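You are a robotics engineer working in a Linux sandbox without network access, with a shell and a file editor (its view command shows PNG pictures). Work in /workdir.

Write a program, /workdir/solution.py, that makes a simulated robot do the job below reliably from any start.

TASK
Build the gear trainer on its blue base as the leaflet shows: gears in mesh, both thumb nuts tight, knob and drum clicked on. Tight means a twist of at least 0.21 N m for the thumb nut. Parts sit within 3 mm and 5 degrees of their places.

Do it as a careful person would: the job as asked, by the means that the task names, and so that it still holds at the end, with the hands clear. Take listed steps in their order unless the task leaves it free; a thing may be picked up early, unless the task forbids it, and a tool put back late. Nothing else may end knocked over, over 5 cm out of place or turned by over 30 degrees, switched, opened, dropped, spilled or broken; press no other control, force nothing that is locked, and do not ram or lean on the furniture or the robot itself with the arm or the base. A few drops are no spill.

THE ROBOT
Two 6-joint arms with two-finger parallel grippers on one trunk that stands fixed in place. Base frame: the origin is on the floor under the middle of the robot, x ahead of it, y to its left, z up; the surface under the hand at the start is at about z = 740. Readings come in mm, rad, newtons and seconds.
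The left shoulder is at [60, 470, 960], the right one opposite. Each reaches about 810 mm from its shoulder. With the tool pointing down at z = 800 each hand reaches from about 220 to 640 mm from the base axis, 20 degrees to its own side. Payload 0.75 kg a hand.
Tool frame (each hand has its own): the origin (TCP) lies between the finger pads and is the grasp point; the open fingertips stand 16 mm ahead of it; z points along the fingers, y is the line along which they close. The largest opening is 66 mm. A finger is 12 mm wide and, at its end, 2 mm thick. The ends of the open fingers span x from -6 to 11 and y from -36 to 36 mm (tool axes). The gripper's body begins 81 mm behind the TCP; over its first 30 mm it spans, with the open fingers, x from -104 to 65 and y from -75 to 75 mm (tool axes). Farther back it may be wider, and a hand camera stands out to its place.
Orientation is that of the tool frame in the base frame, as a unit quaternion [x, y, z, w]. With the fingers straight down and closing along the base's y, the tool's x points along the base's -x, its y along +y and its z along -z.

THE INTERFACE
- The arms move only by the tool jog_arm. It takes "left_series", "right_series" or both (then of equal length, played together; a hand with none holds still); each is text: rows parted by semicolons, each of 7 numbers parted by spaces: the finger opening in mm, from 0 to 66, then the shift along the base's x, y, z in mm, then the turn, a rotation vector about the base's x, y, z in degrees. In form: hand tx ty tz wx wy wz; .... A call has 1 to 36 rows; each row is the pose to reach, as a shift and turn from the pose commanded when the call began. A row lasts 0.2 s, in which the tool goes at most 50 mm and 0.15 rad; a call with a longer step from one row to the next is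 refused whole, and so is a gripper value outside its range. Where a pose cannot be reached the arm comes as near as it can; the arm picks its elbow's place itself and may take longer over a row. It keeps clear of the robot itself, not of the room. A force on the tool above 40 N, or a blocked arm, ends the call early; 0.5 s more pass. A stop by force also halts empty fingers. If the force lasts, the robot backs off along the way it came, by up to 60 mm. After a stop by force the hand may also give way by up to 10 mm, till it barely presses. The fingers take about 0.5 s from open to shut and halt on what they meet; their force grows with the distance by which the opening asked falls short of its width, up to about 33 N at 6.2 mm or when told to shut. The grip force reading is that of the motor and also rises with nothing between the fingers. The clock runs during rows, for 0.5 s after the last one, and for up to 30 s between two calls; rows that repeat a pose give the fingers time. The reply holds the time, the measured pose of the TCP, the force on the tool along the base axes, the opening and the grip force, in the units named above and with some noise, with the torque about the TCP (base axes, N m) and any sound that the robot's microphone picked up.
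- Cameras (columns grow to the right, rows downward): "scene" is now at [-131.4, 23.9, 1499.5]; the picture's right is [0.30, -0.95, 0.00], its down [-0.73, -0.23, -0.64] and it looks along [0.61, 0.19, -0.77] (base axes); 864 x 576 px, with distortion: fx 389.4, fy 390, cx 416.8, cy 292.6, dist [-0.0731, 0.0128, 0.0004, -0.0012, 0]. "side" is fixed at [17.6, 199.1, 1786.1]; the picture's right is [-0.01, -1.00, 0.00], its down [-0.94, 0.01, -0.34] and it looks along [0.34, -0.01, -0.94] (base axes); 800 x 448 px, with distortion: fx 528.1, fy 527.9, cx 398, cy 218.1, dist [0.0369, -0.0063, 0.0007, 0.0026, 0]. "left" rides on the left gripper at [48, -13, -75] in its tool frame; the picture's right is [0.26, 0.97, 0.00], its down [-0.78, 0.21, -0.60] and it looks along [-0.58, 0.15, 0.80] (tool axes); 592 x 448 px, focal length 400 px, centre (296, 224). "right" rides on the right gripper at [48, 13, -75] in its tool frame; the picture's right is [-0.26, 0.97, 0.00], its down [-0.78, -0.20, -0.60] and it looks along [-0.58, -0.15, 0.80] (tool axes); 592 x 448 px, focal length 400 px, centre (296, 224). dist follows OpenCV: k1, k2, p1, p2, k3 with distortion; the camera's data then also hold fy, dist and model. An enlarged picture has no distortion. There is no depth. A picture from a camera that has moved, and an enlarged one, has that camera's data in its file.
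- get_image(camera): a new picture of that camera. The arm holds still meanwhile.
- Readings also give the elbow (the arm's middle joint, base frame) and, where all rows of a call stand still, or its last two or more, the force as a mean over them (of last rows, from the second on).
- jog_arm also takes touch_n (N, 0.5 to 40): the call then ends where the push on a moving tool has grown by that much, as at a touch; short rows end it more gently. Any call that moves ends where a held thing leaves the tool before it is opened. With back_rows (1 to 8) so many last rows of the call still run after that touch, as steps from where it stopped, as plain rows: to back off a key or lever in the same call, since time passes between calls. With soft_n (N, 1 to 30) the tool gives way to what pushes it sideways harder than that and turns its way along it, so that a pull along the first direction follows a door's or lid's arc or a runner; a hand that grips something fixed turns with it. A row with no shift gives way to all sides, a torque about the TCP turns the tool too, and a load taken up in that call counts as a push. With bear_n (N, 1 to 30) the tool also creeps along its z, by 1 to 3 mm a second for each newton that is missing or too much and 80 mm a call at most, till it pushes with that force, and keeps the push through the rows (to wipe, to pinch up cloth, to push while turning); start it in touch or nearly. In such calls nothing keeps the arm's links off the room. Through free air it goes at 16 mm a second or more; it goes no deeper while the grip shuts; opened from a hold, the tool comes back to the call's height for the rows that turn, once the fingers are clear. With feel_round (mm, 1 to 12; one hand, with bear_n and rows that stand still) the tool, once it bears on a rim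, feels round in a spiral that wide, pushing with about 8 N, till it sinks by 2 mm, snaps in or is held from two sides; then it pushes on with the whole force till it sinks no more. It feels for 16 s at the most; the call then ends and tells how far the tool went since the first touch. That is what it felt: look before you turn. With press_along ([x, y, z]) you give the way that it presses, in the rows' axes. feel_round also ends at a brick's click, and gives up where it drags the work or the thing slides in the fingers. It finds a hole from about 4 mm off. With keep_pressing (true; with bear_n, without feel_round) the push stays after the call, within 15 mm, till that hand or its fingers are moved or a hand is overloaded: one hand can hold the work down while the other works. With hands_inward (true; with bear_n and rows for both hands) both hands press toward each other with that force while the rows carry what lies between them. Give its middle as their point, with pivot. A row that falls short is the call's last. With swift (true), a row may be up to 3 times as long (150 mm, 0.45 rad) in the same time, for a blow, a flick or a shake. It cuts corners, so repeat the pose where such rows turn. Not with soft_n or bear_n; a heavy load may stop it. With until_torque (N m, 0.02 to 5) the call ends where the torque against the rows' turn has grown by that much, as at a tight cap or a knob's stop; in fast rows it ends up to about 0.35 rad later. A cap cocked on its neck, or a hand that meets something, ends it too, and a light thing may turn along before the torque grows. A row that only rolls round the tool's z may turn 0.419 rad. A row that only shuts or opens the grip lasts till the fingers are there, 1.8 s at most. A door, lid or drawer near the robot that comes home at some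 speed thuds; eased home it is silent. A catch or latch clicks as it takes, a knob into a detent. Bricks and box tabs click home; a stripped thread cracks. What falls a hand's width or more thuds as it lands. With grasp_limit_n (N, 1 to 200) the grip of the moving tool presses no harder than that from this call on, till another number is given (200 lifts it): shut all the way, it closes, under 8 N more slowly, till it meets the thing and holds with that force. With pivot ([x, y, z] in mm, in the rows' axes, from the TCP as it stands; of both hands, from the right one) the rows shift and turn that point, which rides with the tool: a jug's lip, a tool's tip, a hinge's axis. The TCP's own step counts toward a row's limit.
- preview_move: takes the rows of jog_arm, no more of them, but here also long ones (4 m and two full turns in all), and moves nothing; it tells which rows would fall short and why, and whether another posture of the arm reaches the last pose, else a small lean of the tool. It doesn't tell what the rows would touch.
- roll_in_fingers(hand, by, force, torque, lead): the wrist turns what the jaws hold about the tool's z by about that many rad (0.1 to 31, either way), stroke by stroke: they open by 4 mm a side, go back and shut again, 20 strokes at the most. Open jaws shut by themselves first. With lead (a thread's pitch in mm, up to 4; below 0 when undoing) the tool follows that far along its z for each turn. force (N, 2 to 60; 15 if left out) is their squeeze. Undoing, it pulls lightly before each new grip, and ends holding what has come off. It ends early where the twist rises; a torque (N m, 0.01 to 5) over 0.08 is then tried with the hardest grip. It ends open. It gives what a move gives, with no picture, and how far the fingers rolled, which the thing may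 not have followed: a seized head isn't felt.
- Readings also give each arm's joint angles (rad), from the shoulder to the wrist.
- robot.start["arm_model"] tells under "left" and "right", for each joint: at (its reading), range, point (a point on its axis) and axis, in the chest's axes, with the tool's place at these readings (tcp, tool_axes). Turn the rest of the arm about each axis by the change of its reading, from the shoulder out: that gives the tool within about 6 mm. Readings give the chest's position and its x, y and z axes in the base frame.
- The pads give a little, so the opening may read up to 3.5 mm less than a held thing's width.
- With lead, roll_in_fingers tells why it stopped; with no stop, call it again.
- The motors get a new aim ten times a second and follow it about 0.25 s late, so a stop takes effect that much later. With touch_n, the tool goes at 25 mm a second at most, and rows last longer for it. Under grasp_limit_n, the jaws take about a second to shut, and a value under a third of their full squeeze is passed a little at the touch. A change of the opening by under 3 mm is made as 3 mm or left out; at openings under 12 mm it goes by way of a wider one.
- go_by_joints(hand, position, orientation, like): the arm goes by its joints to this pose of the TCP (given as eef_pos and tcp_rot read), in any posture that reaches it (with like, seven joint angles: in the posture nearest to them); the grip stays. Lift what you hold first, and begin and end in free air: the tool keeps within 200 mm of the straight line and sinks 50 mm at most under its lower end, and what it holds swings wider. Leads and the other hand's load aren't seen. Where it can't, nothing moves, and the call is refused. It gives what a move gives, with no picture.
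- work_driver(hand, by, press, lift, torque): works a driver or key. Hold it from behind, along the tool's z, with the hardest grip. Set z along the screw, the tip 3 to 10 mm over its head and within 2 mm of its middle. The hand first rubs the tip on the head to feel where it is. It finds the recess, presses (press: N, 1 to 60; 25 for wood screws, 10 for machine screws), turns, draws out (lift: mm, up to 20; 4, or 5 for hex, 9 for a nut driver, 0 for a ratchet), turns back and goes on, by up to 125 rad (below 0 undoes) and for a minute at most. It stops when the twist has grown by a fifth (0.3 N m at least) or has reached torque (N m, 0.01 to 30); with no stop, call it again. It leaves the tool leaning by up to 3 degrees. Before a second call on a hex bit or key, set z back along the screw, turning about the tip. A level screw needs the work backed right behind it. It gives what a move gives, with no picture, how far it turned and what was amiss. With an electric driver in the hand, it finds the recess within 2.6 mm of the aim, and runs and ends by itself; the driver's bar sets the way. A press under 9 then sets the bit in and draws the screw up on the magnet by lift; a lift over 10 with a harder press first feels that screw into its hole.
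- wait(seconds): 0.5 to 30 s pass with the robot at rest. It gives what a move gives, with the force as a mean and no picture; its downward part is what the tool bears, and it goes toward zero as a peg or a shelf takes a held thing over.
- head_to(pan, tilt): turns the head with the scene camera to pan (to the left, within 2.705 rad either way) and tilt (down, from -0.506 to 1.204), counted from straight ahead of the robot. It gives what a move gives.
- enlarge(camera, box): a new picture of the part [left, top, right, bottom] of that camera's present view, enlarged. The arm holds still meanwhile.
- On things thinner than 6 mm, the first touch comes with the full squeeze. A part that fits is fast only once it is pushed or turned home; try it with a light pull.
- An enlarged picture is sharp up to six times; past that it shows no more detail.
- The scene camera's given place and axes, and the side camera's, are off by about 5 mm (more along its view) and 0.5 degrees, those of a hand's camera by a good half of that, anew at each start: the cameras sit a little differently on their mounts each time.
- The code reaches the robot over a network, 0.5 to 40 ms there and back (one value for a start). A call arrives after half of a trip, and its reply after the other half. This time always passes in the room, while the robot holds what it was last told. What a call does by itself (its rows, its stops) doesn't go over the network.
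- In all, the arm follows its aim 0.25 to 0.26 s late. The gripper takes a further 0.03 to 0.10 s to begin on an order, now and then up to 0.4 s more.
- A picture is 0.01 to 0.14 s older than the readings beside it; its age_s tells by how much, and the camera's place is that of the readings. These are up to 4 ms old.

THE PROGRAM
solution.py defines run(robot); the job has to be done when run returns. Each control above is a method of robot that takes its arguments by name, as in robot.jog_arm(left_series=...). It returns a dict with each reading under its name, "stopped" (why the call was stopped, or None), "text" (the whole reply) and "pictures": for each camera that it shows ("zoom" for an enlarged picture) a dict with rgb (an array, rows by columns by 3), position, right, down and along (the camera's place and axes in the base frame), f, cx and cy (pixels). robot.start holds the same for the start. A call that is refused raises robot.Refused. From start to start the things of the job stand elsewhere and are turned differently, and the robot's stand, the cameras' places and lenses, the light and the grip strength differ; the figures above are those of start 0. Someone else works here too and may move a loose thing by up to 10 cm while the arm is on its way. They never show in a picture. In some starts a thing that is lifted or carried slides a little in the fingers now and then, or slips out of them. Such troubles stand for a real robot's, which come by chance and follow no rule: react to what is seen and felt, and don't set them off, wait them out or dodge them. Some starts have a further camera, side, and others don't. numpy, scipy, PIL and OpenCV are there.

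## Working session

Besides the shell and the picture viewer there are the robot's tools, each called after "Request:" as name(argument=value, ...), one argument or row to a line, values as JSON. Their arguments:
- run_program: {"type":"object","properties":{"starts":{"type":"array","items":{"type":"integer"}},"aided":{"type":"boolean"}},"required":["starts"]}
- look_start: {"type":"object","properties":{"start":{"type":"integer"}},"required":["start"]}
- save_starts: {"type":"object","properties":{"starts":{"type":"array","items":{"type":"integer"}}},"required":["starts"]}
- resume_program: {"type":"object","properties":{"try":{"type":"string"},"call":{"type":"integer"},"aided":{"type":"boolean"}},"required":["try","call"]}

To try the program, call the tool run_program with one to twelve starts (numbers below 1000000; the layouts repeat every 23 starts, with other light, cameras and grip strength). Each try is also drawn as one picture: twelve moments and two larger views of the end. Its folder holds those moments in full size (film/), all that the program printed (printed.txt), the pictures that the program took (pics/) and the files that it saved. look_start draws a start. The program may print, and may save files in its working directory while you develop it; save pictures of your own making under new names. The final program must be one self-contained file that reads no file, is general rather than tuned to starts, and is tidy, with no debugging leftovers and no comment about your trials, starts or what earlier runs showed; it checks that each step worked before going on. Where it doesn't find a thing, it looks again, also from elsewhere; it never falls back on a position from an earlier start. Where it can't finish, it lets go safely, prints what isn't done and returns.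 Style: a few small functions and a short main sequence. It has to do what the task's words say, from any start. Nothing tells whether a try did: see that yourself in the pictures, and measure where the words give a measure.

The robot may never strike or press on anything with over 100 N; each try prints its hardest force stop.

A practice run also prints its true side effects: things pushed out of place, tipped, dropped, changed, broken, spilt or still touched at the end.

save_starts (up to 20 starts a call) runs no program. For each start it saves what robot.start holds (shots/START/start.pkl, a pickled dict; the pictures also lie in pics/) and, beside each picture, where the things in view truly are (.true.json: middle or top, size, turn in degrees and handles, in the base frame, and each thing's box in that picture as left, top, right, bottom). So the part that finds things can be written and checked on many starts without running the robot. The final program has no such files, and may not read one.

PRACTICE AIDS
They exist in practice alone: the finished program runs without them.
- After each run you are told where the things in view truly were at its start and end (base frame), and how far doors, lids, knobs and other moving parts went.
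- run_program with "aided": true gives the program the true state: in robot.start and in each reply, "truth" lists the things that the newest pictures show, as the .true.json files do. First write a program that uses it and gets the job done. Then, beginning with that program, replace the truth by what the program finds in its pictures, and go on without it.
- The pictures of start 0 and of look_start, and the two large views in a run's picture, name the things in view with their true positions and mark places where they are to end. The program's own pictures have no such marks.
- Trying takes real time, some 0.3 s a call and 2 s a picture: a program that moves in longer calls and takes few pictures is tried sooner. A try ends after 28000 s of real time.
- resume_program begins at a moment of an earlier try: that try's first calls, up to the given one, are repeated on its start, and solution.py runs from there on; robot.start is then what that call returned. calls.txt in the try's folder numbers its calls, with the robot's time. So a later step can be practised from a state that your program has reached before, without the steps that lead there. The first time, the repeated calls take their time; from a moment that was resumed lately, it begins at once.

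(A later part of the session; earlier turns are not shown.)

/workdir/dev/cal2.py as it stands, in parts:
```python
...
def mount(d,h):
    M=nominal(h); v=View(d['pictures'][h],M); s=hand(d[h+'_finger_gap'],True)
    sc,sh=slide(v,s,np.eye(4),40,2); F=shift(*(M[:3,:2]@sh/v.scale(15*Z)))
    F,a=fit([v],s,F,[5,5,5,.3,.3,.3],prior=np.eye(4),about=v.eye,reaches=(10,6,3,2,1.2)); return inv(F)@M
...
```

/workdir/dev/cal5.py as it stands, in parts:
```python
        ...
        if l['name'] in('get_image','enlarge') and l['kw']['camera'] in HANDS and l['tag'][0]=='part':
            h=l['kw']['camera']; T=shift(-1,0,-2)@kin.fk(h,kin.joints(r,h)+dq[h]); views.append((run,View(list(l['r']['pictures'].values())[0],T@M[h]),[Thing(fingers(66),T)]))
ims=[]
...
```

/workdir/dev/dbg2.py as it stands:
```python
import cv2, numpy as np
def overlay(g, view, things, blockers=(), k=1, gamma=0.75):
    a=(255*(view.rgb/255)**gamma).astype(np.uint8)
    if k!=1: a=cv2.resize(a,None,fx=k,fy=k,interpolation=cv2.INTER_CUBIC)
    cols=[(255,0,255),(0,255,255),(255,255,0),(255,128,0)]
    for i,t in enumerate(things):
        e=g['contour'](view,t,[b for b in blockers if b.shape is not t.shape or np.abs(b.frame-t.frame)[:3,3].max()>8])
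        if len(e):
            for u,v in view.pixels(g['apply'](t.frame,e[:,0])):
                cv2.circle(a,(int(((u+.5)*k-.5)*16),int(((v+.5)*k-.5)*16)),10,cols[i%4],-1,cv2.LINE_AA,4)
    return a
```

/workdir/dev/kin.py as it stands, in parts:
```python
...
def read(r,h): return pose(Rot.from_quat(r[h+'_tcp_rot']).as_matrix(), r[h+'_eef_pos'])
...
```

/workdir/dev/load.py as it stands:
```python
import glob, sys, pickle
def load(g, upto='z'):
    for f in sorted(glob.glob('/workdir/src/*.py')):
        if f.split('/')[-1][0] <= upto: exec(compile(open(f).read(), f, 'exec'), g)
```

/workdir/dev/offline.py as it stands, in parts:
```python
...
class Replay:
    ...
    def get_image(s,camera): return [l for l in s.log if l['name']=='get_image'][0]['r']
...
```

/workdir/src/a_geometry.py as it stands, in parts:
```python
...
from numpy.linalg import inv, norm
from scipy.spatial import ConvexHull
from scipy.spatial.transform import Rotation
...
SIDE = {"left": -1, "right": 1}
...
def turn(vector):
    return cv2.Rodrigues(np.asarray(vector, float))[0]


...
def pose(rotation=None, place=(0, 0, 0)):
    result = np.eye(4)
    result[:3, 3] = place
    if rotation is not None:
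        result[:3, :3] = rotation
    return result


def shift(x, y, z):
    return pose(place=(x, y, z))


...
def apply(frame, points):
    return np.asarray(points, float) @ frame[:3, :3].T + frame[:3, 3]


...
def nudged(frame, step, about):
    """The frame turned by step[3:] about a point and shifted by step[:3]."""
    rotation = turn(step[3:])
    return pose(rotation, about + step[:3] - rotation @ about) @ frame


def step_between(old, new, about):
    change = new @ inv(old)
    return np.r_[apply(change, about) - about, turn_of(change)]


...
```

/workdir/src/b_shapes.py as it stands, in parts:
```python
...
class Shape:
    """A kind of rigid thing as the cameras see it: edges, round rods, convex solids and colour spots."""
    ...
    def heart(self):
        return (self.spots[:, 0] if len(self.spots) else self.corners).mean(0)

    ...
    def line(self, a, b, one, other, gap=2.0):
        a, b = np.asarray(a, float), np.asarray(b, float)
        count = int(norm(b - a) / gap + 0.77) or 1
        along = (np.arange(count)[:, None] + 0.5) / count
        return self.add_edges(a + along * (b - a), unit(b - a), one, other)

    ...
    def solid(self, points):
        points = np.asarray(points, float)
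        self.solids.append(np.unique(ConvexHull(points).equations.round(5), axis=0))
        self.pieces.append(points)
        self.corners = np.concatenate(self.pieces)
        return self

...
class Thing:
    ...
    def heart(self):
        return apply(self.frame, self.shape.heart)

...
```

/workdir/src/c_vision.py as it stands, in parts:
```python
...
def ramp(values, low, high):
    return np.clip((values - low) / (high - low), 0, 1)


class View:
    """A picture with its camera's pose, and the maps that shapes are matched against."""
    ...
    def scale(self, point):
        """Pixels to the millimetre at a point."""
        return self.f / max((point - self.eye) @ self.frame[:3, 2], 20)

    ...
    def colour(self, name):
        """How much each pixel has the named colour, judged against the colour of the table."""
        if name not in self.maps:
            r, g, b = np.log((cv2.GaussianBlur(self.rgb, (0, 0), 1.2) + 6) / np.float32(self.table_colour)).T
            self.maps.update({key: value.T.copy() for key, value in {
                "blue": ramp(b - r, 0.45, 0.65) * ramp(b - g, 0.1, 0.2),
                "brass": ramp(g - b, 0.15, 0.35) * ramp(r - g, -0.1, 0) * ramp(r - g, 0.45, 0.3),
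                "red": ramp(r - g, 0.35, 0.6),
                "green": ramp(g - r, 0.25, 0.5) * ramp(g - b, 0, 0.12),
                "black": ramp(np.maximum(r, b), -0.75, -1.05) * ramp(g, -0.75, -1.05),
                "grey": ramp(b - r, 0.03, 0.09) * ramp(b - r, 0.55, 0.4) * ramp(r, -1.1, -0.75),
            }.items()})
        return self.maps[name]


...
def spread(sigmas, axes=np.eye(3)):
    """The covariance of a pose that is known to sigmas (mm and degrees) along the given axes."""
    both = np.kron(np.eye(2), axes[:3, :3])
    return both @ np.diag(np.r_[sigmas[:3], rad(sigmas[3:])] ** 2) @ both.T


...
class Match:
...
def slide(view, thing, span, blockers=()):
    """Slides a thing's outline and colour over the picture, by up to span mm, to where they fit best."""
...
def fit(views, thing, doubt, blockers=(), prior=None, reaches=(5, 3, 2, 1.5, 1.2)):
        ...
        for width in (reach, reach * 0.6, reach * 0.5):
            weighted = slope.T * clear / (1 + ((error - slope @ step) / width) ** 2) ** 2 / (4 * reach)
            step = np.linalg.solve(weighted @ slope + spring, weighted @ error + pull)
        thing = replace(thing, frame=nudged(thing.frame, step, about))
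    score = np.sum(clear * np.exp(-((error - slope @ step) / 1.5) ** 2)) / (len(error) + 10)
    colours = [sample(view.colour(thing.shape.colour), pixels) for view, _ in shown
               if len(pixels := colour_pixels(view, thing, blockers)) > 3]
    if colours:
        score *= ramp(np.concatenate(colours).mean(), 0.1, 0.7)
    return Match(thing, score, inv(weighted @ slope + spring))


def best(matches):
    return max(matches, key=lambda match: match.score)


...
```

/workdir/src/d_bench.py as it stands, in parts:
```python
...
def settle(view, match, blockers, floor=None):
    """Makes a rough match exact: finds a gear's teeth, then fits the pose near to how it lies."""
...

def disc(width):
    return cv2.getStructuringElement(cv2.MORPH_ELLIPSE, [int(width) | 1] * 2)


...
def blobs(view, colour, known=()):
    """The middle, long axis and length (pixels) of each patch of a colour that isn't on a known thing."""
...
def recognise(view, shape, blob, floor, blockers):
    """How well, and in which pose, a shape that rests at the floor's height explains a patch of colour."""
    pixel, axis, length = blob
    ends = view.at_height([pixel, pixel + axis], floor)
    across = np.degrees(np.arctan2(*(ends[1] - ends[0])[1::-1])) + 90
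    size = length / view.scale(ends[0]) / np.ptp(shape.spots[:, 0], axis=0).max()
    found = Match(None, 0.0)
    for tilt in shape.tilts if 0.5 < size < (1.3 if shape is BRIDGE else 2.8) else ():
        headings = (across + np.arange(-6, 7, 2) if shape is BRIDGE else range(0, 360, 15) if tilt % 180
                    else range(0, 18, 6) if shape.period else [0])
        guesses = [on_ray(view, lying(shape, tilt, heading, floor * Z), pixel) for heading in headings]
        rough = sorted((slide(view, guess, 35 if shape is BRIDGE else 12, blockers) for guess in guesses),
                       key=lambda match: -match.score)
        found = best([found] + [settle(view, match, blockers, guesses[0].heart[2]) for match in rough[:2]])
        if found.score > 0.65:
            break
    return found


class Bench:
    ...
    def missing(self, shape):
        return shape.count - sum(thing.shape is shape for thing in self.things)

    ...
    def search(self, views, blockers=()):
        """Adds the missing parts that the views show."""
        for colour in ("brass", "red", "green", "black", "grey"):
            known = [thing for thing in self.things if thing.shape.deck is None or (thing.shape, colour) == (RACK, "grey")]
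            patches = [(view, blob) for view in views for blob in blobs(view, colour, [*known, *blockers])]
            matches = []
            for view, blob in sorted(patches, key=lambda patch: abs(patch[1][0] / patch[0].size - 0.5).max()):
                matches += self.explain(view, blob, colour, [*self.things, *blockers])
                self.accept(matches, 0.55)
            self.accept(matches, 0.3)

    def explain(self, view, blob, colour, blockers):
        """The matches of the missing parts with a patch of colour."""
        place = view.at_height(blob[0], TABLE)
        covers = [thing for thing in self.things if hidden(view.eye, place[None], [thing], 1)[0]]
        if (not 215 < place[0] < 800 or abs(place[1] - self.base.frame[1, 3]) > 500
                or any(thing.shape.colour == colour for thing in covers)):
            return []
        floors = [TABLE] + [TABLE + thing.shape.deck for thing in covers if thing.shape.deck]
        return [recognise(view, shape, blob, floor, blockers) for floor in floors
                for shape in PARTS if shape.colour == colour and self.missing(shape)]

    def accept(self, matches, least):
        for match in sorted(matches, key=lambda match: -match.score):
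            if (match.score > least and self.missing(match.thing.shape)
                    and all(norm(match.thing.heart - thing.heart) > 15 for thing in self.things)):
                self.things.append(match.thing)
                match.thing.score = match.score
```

View /tmp/a.png

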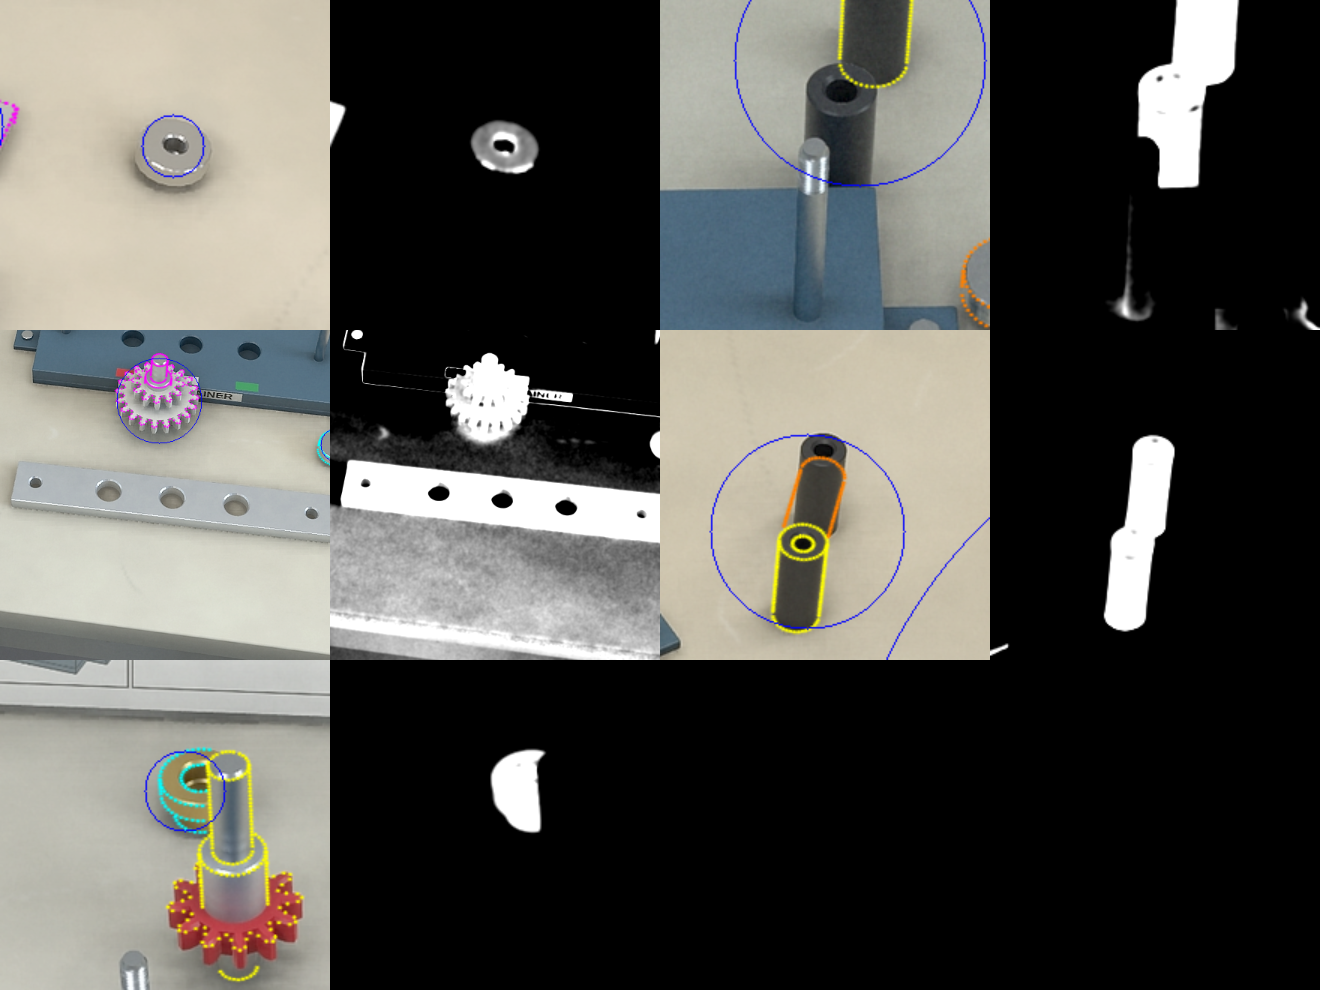

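```bash
cd /workdir && python - <<'EOF'
p='src/c_vision.py'; s=open(p).read()
s=s.replace("""            r, g, b = np.log((cv2.GaussianBlur(self.rgb, (0, 0), 1.2) + 6) / np.float32(self.table_colour)).T
            self.maps.update({key: value.T.copy() for key, value in {""","""            tint = np.log((cv2.GaussianBlur(self.rgb, (0, 0), 1.2) + 6) / np.float32(self.table_colour))
            r, g, b = tint.transpose(2, 0, 1)
            bare = np.float32((abs(b - r) < 0.09) & (abs(r - g) < 0.06) & (abs(r) < 0.4))
            cool = b - r - cv2.blur(bare * (b - r), (151, 151)) / (cv2.blur(bare, (151, 151)) + 0.02)
            self.maps.update({""")
s=s.replace("""ramp(b - r, 0.03, 0.09) * ramp(b - r, 0.55, 0.4) * ramp(r, -1.1, -0.75),
            }.items()})""","""ramp(cool, 0.025, 0.08) * ramp(cool, 0.55, 0.4) * ramp(r, -1.1, -0.75),
            })""")
s=s.replace("ramp(np.concatenate(colours).mean(), 0.1, 0.7)","ramp(np.concatenate(colours).mean(), 0.1, 0.55)")
open(p,'w').write(s)
p='src/d_bench.py'; s=open(p).read()
s=s.replace("""    size = length / view.scale(ends[0]) / np.ptp(shape.spots[:, 0], axis=0).max()
    found = Match(None, 0.0)
    for tilt in shape.tilts if 0.5 < size < (1.3 if shape is BRIDGE else 2.8) else ():""","""    length, size = length / view.scale(ends[0]), np.ptp(shape.spots[:, 0], axis=0).max()
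    span = 35 if shape is BRIDGE else max(12, (length - size) / 2)
    found = Match(None, 0.0)
    for tilt in shape.tilts if 0.45 * size < length < size + 75 else ():""")
s=s.replace("""slide(view, guess, 35 if shape is BRIDGE else 12, blockers) for guess in guesses),
                       key=lambda match: -match.score)
        found = best([found] + [settle(view, match, blockers, guesses[0].heart[2]) for match in rough[:2]])
        if found.score > 0.65:""","""slide(view, guess, span, blockers) for guess in guesses), key=lambda match: -match.score)
        match = best(settle(view, match, blockers, guesses[0].heart[2]) for match in rough[:2])
        found = best([found, replace(match, score=match.score * (0.9 if tilt and shape not in GEARS else 1))])
        if found.score > 0.6:""")
a=s.index("        for colour in (\"brass\""); b=s.index("    def explain")
s=s[:a]+'''        for sure, colour in product((True, False), ("brass", "red", "green", "black", "grey")):
            known = [thing for thing in self.things if thing.shape.deck is None or (thing.shape, colour) == (RACK, "grey")]
            wanted = any(shape.colour == colour and self.missing(shape) for shape in PARTS)
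            patches = [(view, blob) for view in views if wanted for blob in blobs(view, colour, [*known, *blockers])]
            matches = []
            for view, blob in sorted(patches, key=lambda patch: abs(patch[1][0] / patch[0].size - 0.5).max()):
                matches += self.explain(view, blob, colour, [*self.things, *blockers])
                self.accept(matches, 0.55)
            self.accept(matches, 0.55 if sure else 0.3)

'''+s[b:]
s=s.replace("""                    and all(norm(match.thing.heart - thing.heart) > 15 for thing in self.things)):""","""                    and not overlaps(match.thing, self.things)):""")
s=s.replace('''def disc(width):''','''def overlaps(thing, others):
    """Whether a thing would stand inside one of the others."""
    points = apply(thing.frame, (thing.shape.spots[:, 0] + thing.shape.heart) / 2)
    return any(norm(thing.heart - other.heart) < 15 or any(
        (np.c_[apply(inv(other.frame), points), np.ones(len(points))] @ planes.T < -1).all(1).any()
        for planes in other.shape.solids) for other in others)


def disc(width):''')
open(p,'w').write(s)
EOF
python dev/offline.py d
```

```text
0 0.7s 3.3s found 16 missing [] offset [ 5.7 -2.   0.5] min score 0.61
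1 0.7s 7.1s found 16 missing [] offset [-7.4 -2.   0.3] min score 0.53
2 0.7s 8.4s found 16 missing [] offset [11.5 -3.1  0.3] min score 0.55
     red gear [698.4 290.4 781.7] [ 3.9 -2.4 -0.6] 0 0 0.73
     green gear [506.4 434.2 782.1] [ 3.9 -1.6 -0.2] 0 0 0.69
     drum [ 456.6 -244.3  748.5] [-4.8  0.8  0.2] 0 0 0.6
     thumb nut [ 307.7 -266.5  747. ] [-3.8  1.7 -0.3] 0 0 0.62
3 0.7s 3.4s found 16 missing [] offset [4.  3.1 0.3] min score 0.6
4 0.7s 9.3s found 16 missing [] offset [10.7 -4.8  0.5] min score 0.45
     white gear [627.7 170.2 771.6] [ 1.  -1.  -0.9] 35 36 0.45
5 0.7s 2.9s found 16 missing [] offset [-4.6 -6.   0.5] min score 0.59
6 0.7s 4.2s found 16 missing [] offset [5.7 8.  0.5] min score 0.57
7 0.7s 5.0s found 16 missing [] offset [14.1 -8.7  0.5] min score 0.57
8 0.7s 7.0s found 16 missing [] offset [13.  -0.6  0.5] min score 0.51
9 0.7s 5.6s found 16 missing [] offset [-6.6  5.6  0.3] min score 0.56
10 0.6s 6.3s found 16 missing [] offset [ 5.2 -1.5  0.5] min score 0.63
11 0.7s 8.3s found 16 missing [] offset [-18.5   9.2   0.5] min score 0.44
     bush [369.6 195.  748.5] [-4.9 -1.2  0. ] 0 0 0.77
     bush [292.  212.3 748.5] [-4.5 -2.8  0. ] 0 0 0.73
     bridge [ 536.5 -438.7  745. ] [ 5.   3.1 -0.5] 0 0 0.76
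     thumb nut [ 608.8 -364.6  747. ] [ 4.3  3.2 -0.5] 0 0 0.68
     knob [ 380.2 -436.4  748.5] [5.7 0.4 0. ] 0 0 0.54
     drum [ 627.5 -189.5  748.5] [-0.   4.3 -0. ] 0 0 0.54
     white gear [630.3 140.4 772.2] [-4.2  3.3 -0.3] 37 36 0.44
```

```bash
cd /workdir && python - <<'EOF'
import pickle, numpy as np
np.set_printoptions(suppress=True,precision=2,linewidth=200)
for n in (0,3,7,11):
    st=pickle.load(open(f'shots/{n}/start.pkl','rb'))
    print(n,[k for k in st if 'chest' in k or 'head' in k], st['chest position'], st['arm_model']['left'].keys() if isinstance(st['arm_model']['left'],dict) else type(st['arm_model']['left']))
    m=st['arm_model']['left']
    print(str(m)[:420])
EOF
cat > src/e_arm.py <<'EOF'
# ---------------------------------------------------------------- an arm

UPPER_ARM, FOREARM, HAND, KINK = 305.85, 300.0, 199.75, 0.19595
DOWN = pose(np.diag([-1.0, 1.0, -1.0]))
WIDE = 66.0
TIP = np.array([3.4, 0, 16.2])                                  # the middle of the fingertips, in the tool frame
STIFFNESS = np.array([43, 265, 227, 10.4, 37, 10.4]) * 1000     # of the joints, in N mm to the radian
FIXED = spread([0.05, 0.05, 0.05, 0.02, 0.02, 0.02])
WANDER = spread([0.5, 0.5, 0.5, 0.15, 0.15, 0.15])              # what joint offsets don't explain of the tool's pose


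def shoulder(hand):
    return np.array([60.0, -470.0 * SIDE[hand], 960.0])


def forward(hand, joints, about=None):
    """The tool's pose at the joint angles, and the shift and turn that each joint gives to a point."""
    roll, frame, points, axes = SIDE[hand] * Z, pose(place=shoulder(hand)), [], []
    links = zip((roll, Y, Y, roll, Y, roll), joints + (0, KINK, -KINK, 0, 0, 0), (0, UPPER_ARM, FOREARM, 0, 0, HAND))
    for axis, turned, length in links:
        points.append(frame[:3, 3])
        axes.append(frame[:3, :3] @ axis)
        frame = frame @ pose(turn(axis * turned)) @ shift(0, 0, length)
    about = frame[:3, 3] if about is None else about
    return frame, np.c_[np.cross(axes, about - np.array(points)), axes].T


def inverse(hand, tools):
    """The joint angles for tool poses. The elbow comes out straight where they are out of reach."""
    x, y, z = (tools[..., :3, 3] - HAND * tools[..., :3, 2] - shoulder(hand)).T
    cos = np.clip((x * x + y * y + z * z - UPPER_ARM ** 2 - FOREARM ** 2) / (2 * UPPER_ARM * FOREARM), -1, 1)
    swing, bend = np.arctan2(y, x), np.arccos(cos)
    dip = np.arctan2(np.hypot(x, y), z) - np.arctan2(FOREARM * np.sin(bend), UPPER_ARM + FOREARM * cos)
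    forearm = Rotation.from_euler("ZY", np.stack([swing, dip + bend], -1)).as_matrix()
    wrist = (forearm.swapaxes(-1, -2) @ tools[..., :3, :3]).T
    joints = [swing, dip - KINK, bend + KINK, np.arctan2(wrist[2, 1], wrist[2, 0]),
              np.arccos(np.clip(wrist[2, 2], -1, 1)), np.arctan2(wrist[1, 2], -wrist[0, 2])]
    return np.stack(joints, -1) * np.array([SIDE[hand], 1, 1, SIDE[hand], 1, SIDE[hand]])


def dead_band(joints):
    """How far each joint's aim has to lead it to overcome its friction."""
    radius = UPPER_ARM * np.sin(joints[1] + KINK) + FOREARM * np.sin(joints[1] + joints[2])
    return np.array([2.2, 0.0325 * radius, 9, 3.2, 4.5, 2.5]) / 1000


def finger_sections(gap):
    """The cross sections of both fingers at the tip, the knuckle and the root."""
    sections = [(-1.6, 8.4, 0, 1.85, 16.2), (-18.2, 18.2, 4.5, 23.1, -32.5), (-25, 25, 5, 25, -62)]
    finger = np.array([[(x0, y0, z), (x1, y0, z), (x1, y1, z), (x0, y1, z)] for x0, x1, y0, y1, z in sections])
    return [(finger + gap / 2 * Y) * (1, side, 1) for side in (-1, 1)]


def fingers_shape(gap):
    shape = Shape("fingers")
    for tip, knuckle, root in finger_sections(gap):
        inward = -np.sign(tip[2, 1]) * Y
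        shape.line(tip[0], knuckle[0], inward, inward, 1.5).line(tip[0], tip[1], inward, inward, 0.8)
        shape.line(tip[2], knuckle[2], X, X, 1.5).line(tip[1], tip[2], X, X, 0.5).solid(np.r_[tip, knuckle, root])
    return shape


def between(start, end, shares):
    step = step_between(start, end, start[:3, 3])
    return [nudged(start, step * share, start[:3, 3]) for share in shares]


def eased(count):
    return np.sin(np.arange(1, count + 1) / count * np.pi / 2) ** 2


class Arm:
    """Moves one arm in the bench's frame. Its camera keeps a Kalman estimate of the readings' errors."""

    def __init__(self, robot, hand):
        self.robot, self.hand, side = robot, hand, SIDE[hand]
        self.errors = np.zeros(15)          # joint offsets, shift of the bench, and what is left at the tool
        self.doubt = block_diag(np.diag(rad([0.8, 0.8, 0.8, 2.5, 2.5, 2.5]) ** 2), 144 * np.eye(3), WANDER)
        axes = [[-0.256 * side, -0.776, -0.576], [0.967, -0.206 * side, -0.153 * side], [0, -0.596, 0.803]]
        self.mount = pose(Rotation.from_matrix(axes).as_matrix(), (48, 13 * side, -74.5))
        self.table_colour, self.calibrated = (190, 178, 155), False
        self.opening, self.load = WIDE, None            # a held thing's frame is given in the tool frame
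        self.lag, self.heading = np.zeros(6), np.zeros(6)
        self.joints = None
        self.read(robot.start)
        self.aim = shift(*self.tool[:3, 3]) @ DOWN

    def read(self, reply):
        self.reply = reply
        place, quaternion = self.reading("eef_pos"), self.reading("tcp_rot")
        joints = inverse(self.hand, pose(Rotation.from_quat(quaternion).as_matrix(), place))
        kept = 1.0 if self.joints is None else np.exp(-norm(joints - self.joints) / 0.25)
        fading = np.r_[np.ones(9), np.full(6, min(kept, 0.97))]
        self.joints, self.errors = joints, self.errors * fading
        self.doubt = self.doubt * np.outer(fading, fading)
        self.doubt[9:, 9:] += (1 - fading[-1] ** 2) * WANDER

    def reading(self, name):
        return np.array(self.reply[f"{self.hand}_{name}"])

    @property
    def tool(self):
        tool = shift(*self.errors[6:9]) @ forward(self.hand, self.joints + self.errors[:6])[0]
        return nudged(tool, self.errors[9:], tool[:3, 3])

    @property
    def held(self):
        return replace(self.load, frame=self.tool @ self.load.frame)

    def joints_for(self, tools):
        tools = np.array(tools)
        tools[..., :3, :3] = turn(-self.errors[12:]) @ tools[..., :3, :3]
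        tools[..., :3, 3] -= self.errors[6:9] + self.errors[9:12]
        return inverse(self.hand, tools) - self.errors[:6]

    def jog(self, aims, **options):
        """Plays commanded poses as rows. Tells whether they ran to their end."""
        for first in range(0, len(aims), 24):
            batch = aims[first:first + 24]
            steps = [step_between(self.aim, aim, self.aim[:3, 3]) for aim in batch]
            rows = "; ".join(" ".join(f"{v:.3f}" for v in (self.opening, *s[:3], *np.degrees(s[3:]))) for s in steps)
            self.aim = batch[-1]
            self.read(self.robot.jog_arm(**{f"{self.hand}_series": rows}, **options))
            if self.reply["stopped"]:
                self.reckon_aim()
                return False
        return True

    def reckon_aim(self):
        """After the robot has moved the aim by itself, takes it to be where the arm now stands."""
        self.heading = np.zeros(6)
        self.aim = forward(self.hand, self.joints + self.lag)[0]

    def follow(self, tools, force=None, **options):
        """Runs through poses, with each joint's aim ahead by its dead band. Without a force, the way is free."""
        aims, last = [self.aim], self.joints
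        for joints in self.joints_for(tools):
            moves = abs(joints - last) > 0.0006
            self.heading, last = np.where(moves, np.sign(joints - last), self.heading), np.where(moves, joints, last)
            lead = self.lag + dead_band(joints) * self.heading
            if force is not None:
                lead = lead + force @ forward(self.hand, joints)[1][:3] / STIFFNESS
            aim = forward(self.hand, joints + lead)[0]
            step = step_between(aims[-1], aim, aims[-1][:3, 3])
            count = int(max(norm(step[:3]) / 48, norm(step[3:]) / 0.14)) + 1
            aims += between(aims[-1], aim, np.arange(1, count + 1) / count)
        done = self.jog(aims[1:] + aims[-1:], **options)
        note("move", self.hand, "free" if force is None else force, "miss", step_between(tools[-1], self.tool, tools[-1][:3, 3]) * (1, 1, 1, 57.3, 57.3, 57.3), "q", (joints - self.joints) * 1000, "hd", self.heading.astype(int), "F", self.reading("contact_force"), "gap", self.reading("finger_gap"), self.reply["stopped"] or "", level=2)  #dev
        if done and force is None:
            self.lag = self.lag + 0.8 * np.clip(joints - self.joints, -0.03, 0.03)
        return done

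    def move(self, target, pace=20.0, force=None, **options):
        """Goes straight to a pose, by pace mm to a row."""
        step = step_between(self.tool, target, self.tool[:3, 3])
        count = int(max(norm(step[:3]) / pace, norm(step[3:]) / 0.07)) + 2
        return self.follow(between(self.tool, target, eased(count)), force, **options)

    def set_fingers(self, opening, **options):
        self.opening = min(opening, WIDE)
        self.jog([self.aim] * 3, **options)
        return float(self.reading("finger_gap"))

    def view(self):
        picture = self.robot.get_image(camera=self.hand)["pictures"][self.hand]
        return View(picture, self.tool @ self.mount, self.table_colour)

    def blockers(self):
        fingers = Thing(fingers_shape(float(self.reading("finger_gap"))), self.tool)
        return [fingers, self.held] if self.load else [fingers]

    def find_mount(self, views):
        """Finds how the camera sits on the hand, by the outline of the open fingers."""
        fingers = Thing(replace_solids(fingers_shape(float(self.reading("finger_gap")))), np.eye(4))
        for view in views:
            view.frame = self.mount
        rough = best(slide(view, fingers, 6) for view in views)
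        match = fit(views, rough.thing, spread([4, 4, 4, 0.3, 0.3, 0.3]), prior=fingers, reaches=(8, 5, 3, 2, 1.2))
        note("mount", self.hand, match.score, match.thing.frame[:3, 3])  #dev
        self.mount = inv(match.thing.frame) @ self.mount

    def slopes(self, point):
        """How a point that rides with the tool shifts and turns with each of the errors."""
        lever = np.eye(6)
        lever[:3, 3:] = np.cross(np.eye(3), point - self.tool[:3, 3]).T
        joints = forward(self.hand, self.joints + self.errors[:6], point - self.errors[6:9])[1]
        return np.c_[joints, np.eye(6, 3), lever]

    def sight(self, view, thing, doubt, others, span=0.0, least=0.35):
        """Finds a thing in this hand's view and corrects the tool's pose by it. Gives the thing as seen, or None."""
        tool, slopes = self.tool, self.slopes(thing.heart)
        view.frame = tool @ self.mount
        expected = slopes @ self.doubt @ slopes.T + doubt
        blockers = self.blockers() + [other for other in others if other is not thing]
        rolls = np.arange(-6, 7, 2) if np.trace(expected[3:, 3:] - doubt[3:, 3:]) > rad(2) ** 2 else [0]
        guesses = [replace(thing, frame=nudged(thing.frame, np.r_[0, 0, 0, view.frame[:3, 2] * rad(roll)], thing.heart))
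                   for roll in rolls]
        span = max(span, 2.5 * np.sqrt(np.trace(expected[:3, :3])))
        rough = best(slide(view, guess, span, blockers) for guess in guesses)
        match = fit([view], rough.thing, expected, blockers, thing, (10, 6, 4, 2, 1.5, 1.2)[0 if span > 8 else 2:])
        note("sight", self.hand, thing.shape.name, "span", span, "rough", rough.score, "score", match.score, "off", step_between(thing.frame, match.thing.frame, thing.heart) * (1, 1, 1, 57.3, 57.3, 57.3), picture=(view, [match.thing], blockers))  #dev
        if match.score < least:
            return None
        gain = self.doubt @ slopes.T @ inv(expected)
        self.errors = self.errors + gain @ step_between(match.thing.frame, thing.frame, thing.heart)
        self.doubt = self.doubt - gain @ (expected - match.doubt) @ gain.T
        view.frame = self.tool @ self.mount
        return replace(thing, frame=self.tool @ inv(tool) @ match.thing.frame)

    def sight_load(self, view, others, doubt):
        """Finds how the held thing sits in the fingers. Tells whether it was seen."""
        held, blockers = self.held, self.blockers()[:1] + others
        rough = slide(view, held, 2.5 * np.sqrt(np.trace(doubt[:3, :3])), blockers)
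        match = best(fit([view], guess, doubt, blockers, held, (8, 5, 3, 2, 1.5, 1.2)) for guess in (held, rough.thing))
        note("load", self.hand, held.shape.name, "score", match.score, "off (tool)", np.kron(np.eye(2), self.tool[:3, :3].T) @ step_between(held.frame, match.thing.frame, held.heart) * (1, 1, 1, 57.3, 57.3, 57.3), picture=(view, [match.thing], blockers))  #dev
        if match.score > 0.3:
            self.load = replace(held, frame=inv(self.tool) @ match.thing.frame)
        return match.score > 0.3


EOF
sed -i 's/^from scipy.spatial import ConvexHull/from scipy.linalg import block_diag\nfrom scipy.spatial import ConvexHull/' src/a_geometry.py
python - <<'EOF'
p='/workdir/src/e_arm.py'; s=open(p).read()
s=s.replace("""        fingers = Thing(replace_solids(fingers_shape(float(self.reading("finger_gap")))), np.eye(4))
""","""        fingers = Thing(fingers_shape(float(self.reading("finger_gap"))), np.eye(4))
        fingers.shape.solids = []
""")
open(p,'w').write(s)
EOF
```

```text
0 ['chest position', 'chest axes', 'head pan, tilt'] [-0.0, 0.1, 960.0] dict_keys(['at', 'range', 'point', 'axis', 'slides', 'tcp', 'tool_axes'])
{'at': [0.22777, -0.03334, 0.0, 1.71077, -0.0007, 1.47917, 0.22567], 'range': [[-3.05433, 3.05433], [-1.81514, 1.22173], [0.0, 0.0], [0.03491, 3.10669], [-3.05433, 3.05433], [-1.8326, 2.19911], [-3.05433, 3.05433]], 'point': [[60.0, 470.0, -48.0], [60.0, 470.0, 0.0], [60.0, 470.0, 0.0], [108.3, 458.8, 301.8], [302.0, 413.9, 280.5], [398.8, 391.4, 269.9], [397.3, 391.9, 165.1]], 'axis': [[0.0, 0.0, -1.0], [0.2259, 0.9
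3 ['chest position', 'chest axes', 'head pan, tilt'] [-0.1, 0.1, 960.1] dict_keys(['at', 'range', 'point', 'axis', 'slides', 'tcp', 'tool_axes'])
{'at': [0.67946, -0.0007, 0.0, 1.53886, -0.00175, 1.61775, 0.67492], 'range': [[-3.05433, 3.05433], [-1.81514, 1.22173], [0.0, 0.0], [0.03491, 3.10669], [-3.05433, 3.05433], [-1.8326, 2.19911], [-3.05433, 3.05433]], 'point': [[60.0, 470.0, -48.0], [60.0, 470.0, 0.0], [60.0, 470.0, 0.0], [106.2, 432.7, 300.0], [261.7, 307.1, 306.5], [339.4, 244.3, 309.8], [338.4, 245.4, 205.1]], 'axis': [[0.0, 0.0, -1.0], [0.6284, 0.7
7 ['chest position', 'chest axes', 'head pan, tilt'] [0.0, 0.1, 960.0] dict_keys(['at', 'range', 'point', 'axis', 'slides', 'tcp', 'tool_axes'])
{'at': [0.72379, 0.19984, 0.0, 1.55648, 0.00192, 1.3994, 0.72012], 'range': [[-3.05433, 3.05433], [-1.81514, 1.22173], [0.0, 0.0], [0.03491, 3.10669], [-3.05433, 3.05433], [-1.8326, 2.19911], [-3.05433, 3.05433]], 'point': [[60.0, 470.0, -48.0], [60.0, 470.0, 0.0], [60.0, 470.0, 0.0], [148.4, 391.9, 282.2], [295.6, 261.7, 245.3], [369.3, 196.6, 226.9], [368.0, 197.5, 122.1]], 'axis': [[0.0, 0.0, -1.0], [0.6622, 0.749
11 ['chest position', 'chest axes', 'head pan, tilt'] [-0.2, 0.2, 960.1] dict_keys(['at', 'range', 'point', 'axis', 'slides', 'tcp', 'tool_axes'])
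{'at': [0.98035, 0.62954, 0.0, 0.88279, 0.00209, 1.64724, 0.97372], 'range': [[-3.05433, 3.05433], [-1.81514, 1.22173], [0.0, 0.0], [0.03491, 3.10669], [-3.05433, 3.05433], [-1.8326, 2.19911], [-3.05433, 3.05433]], 'point': [[60.0, 470.0, -48.1], [60.0, 470.0, 0.0], [60.0, 470.0, 0.0], [185.1, 283.3, 207.4], [296.3, 117.4, 219.1], [351.9, 34.5, 225.0], [350.7, 35.9, 120.3]], 'axis': [[0.0, 0.0, -1.0], [0.8307, 0.5568
```

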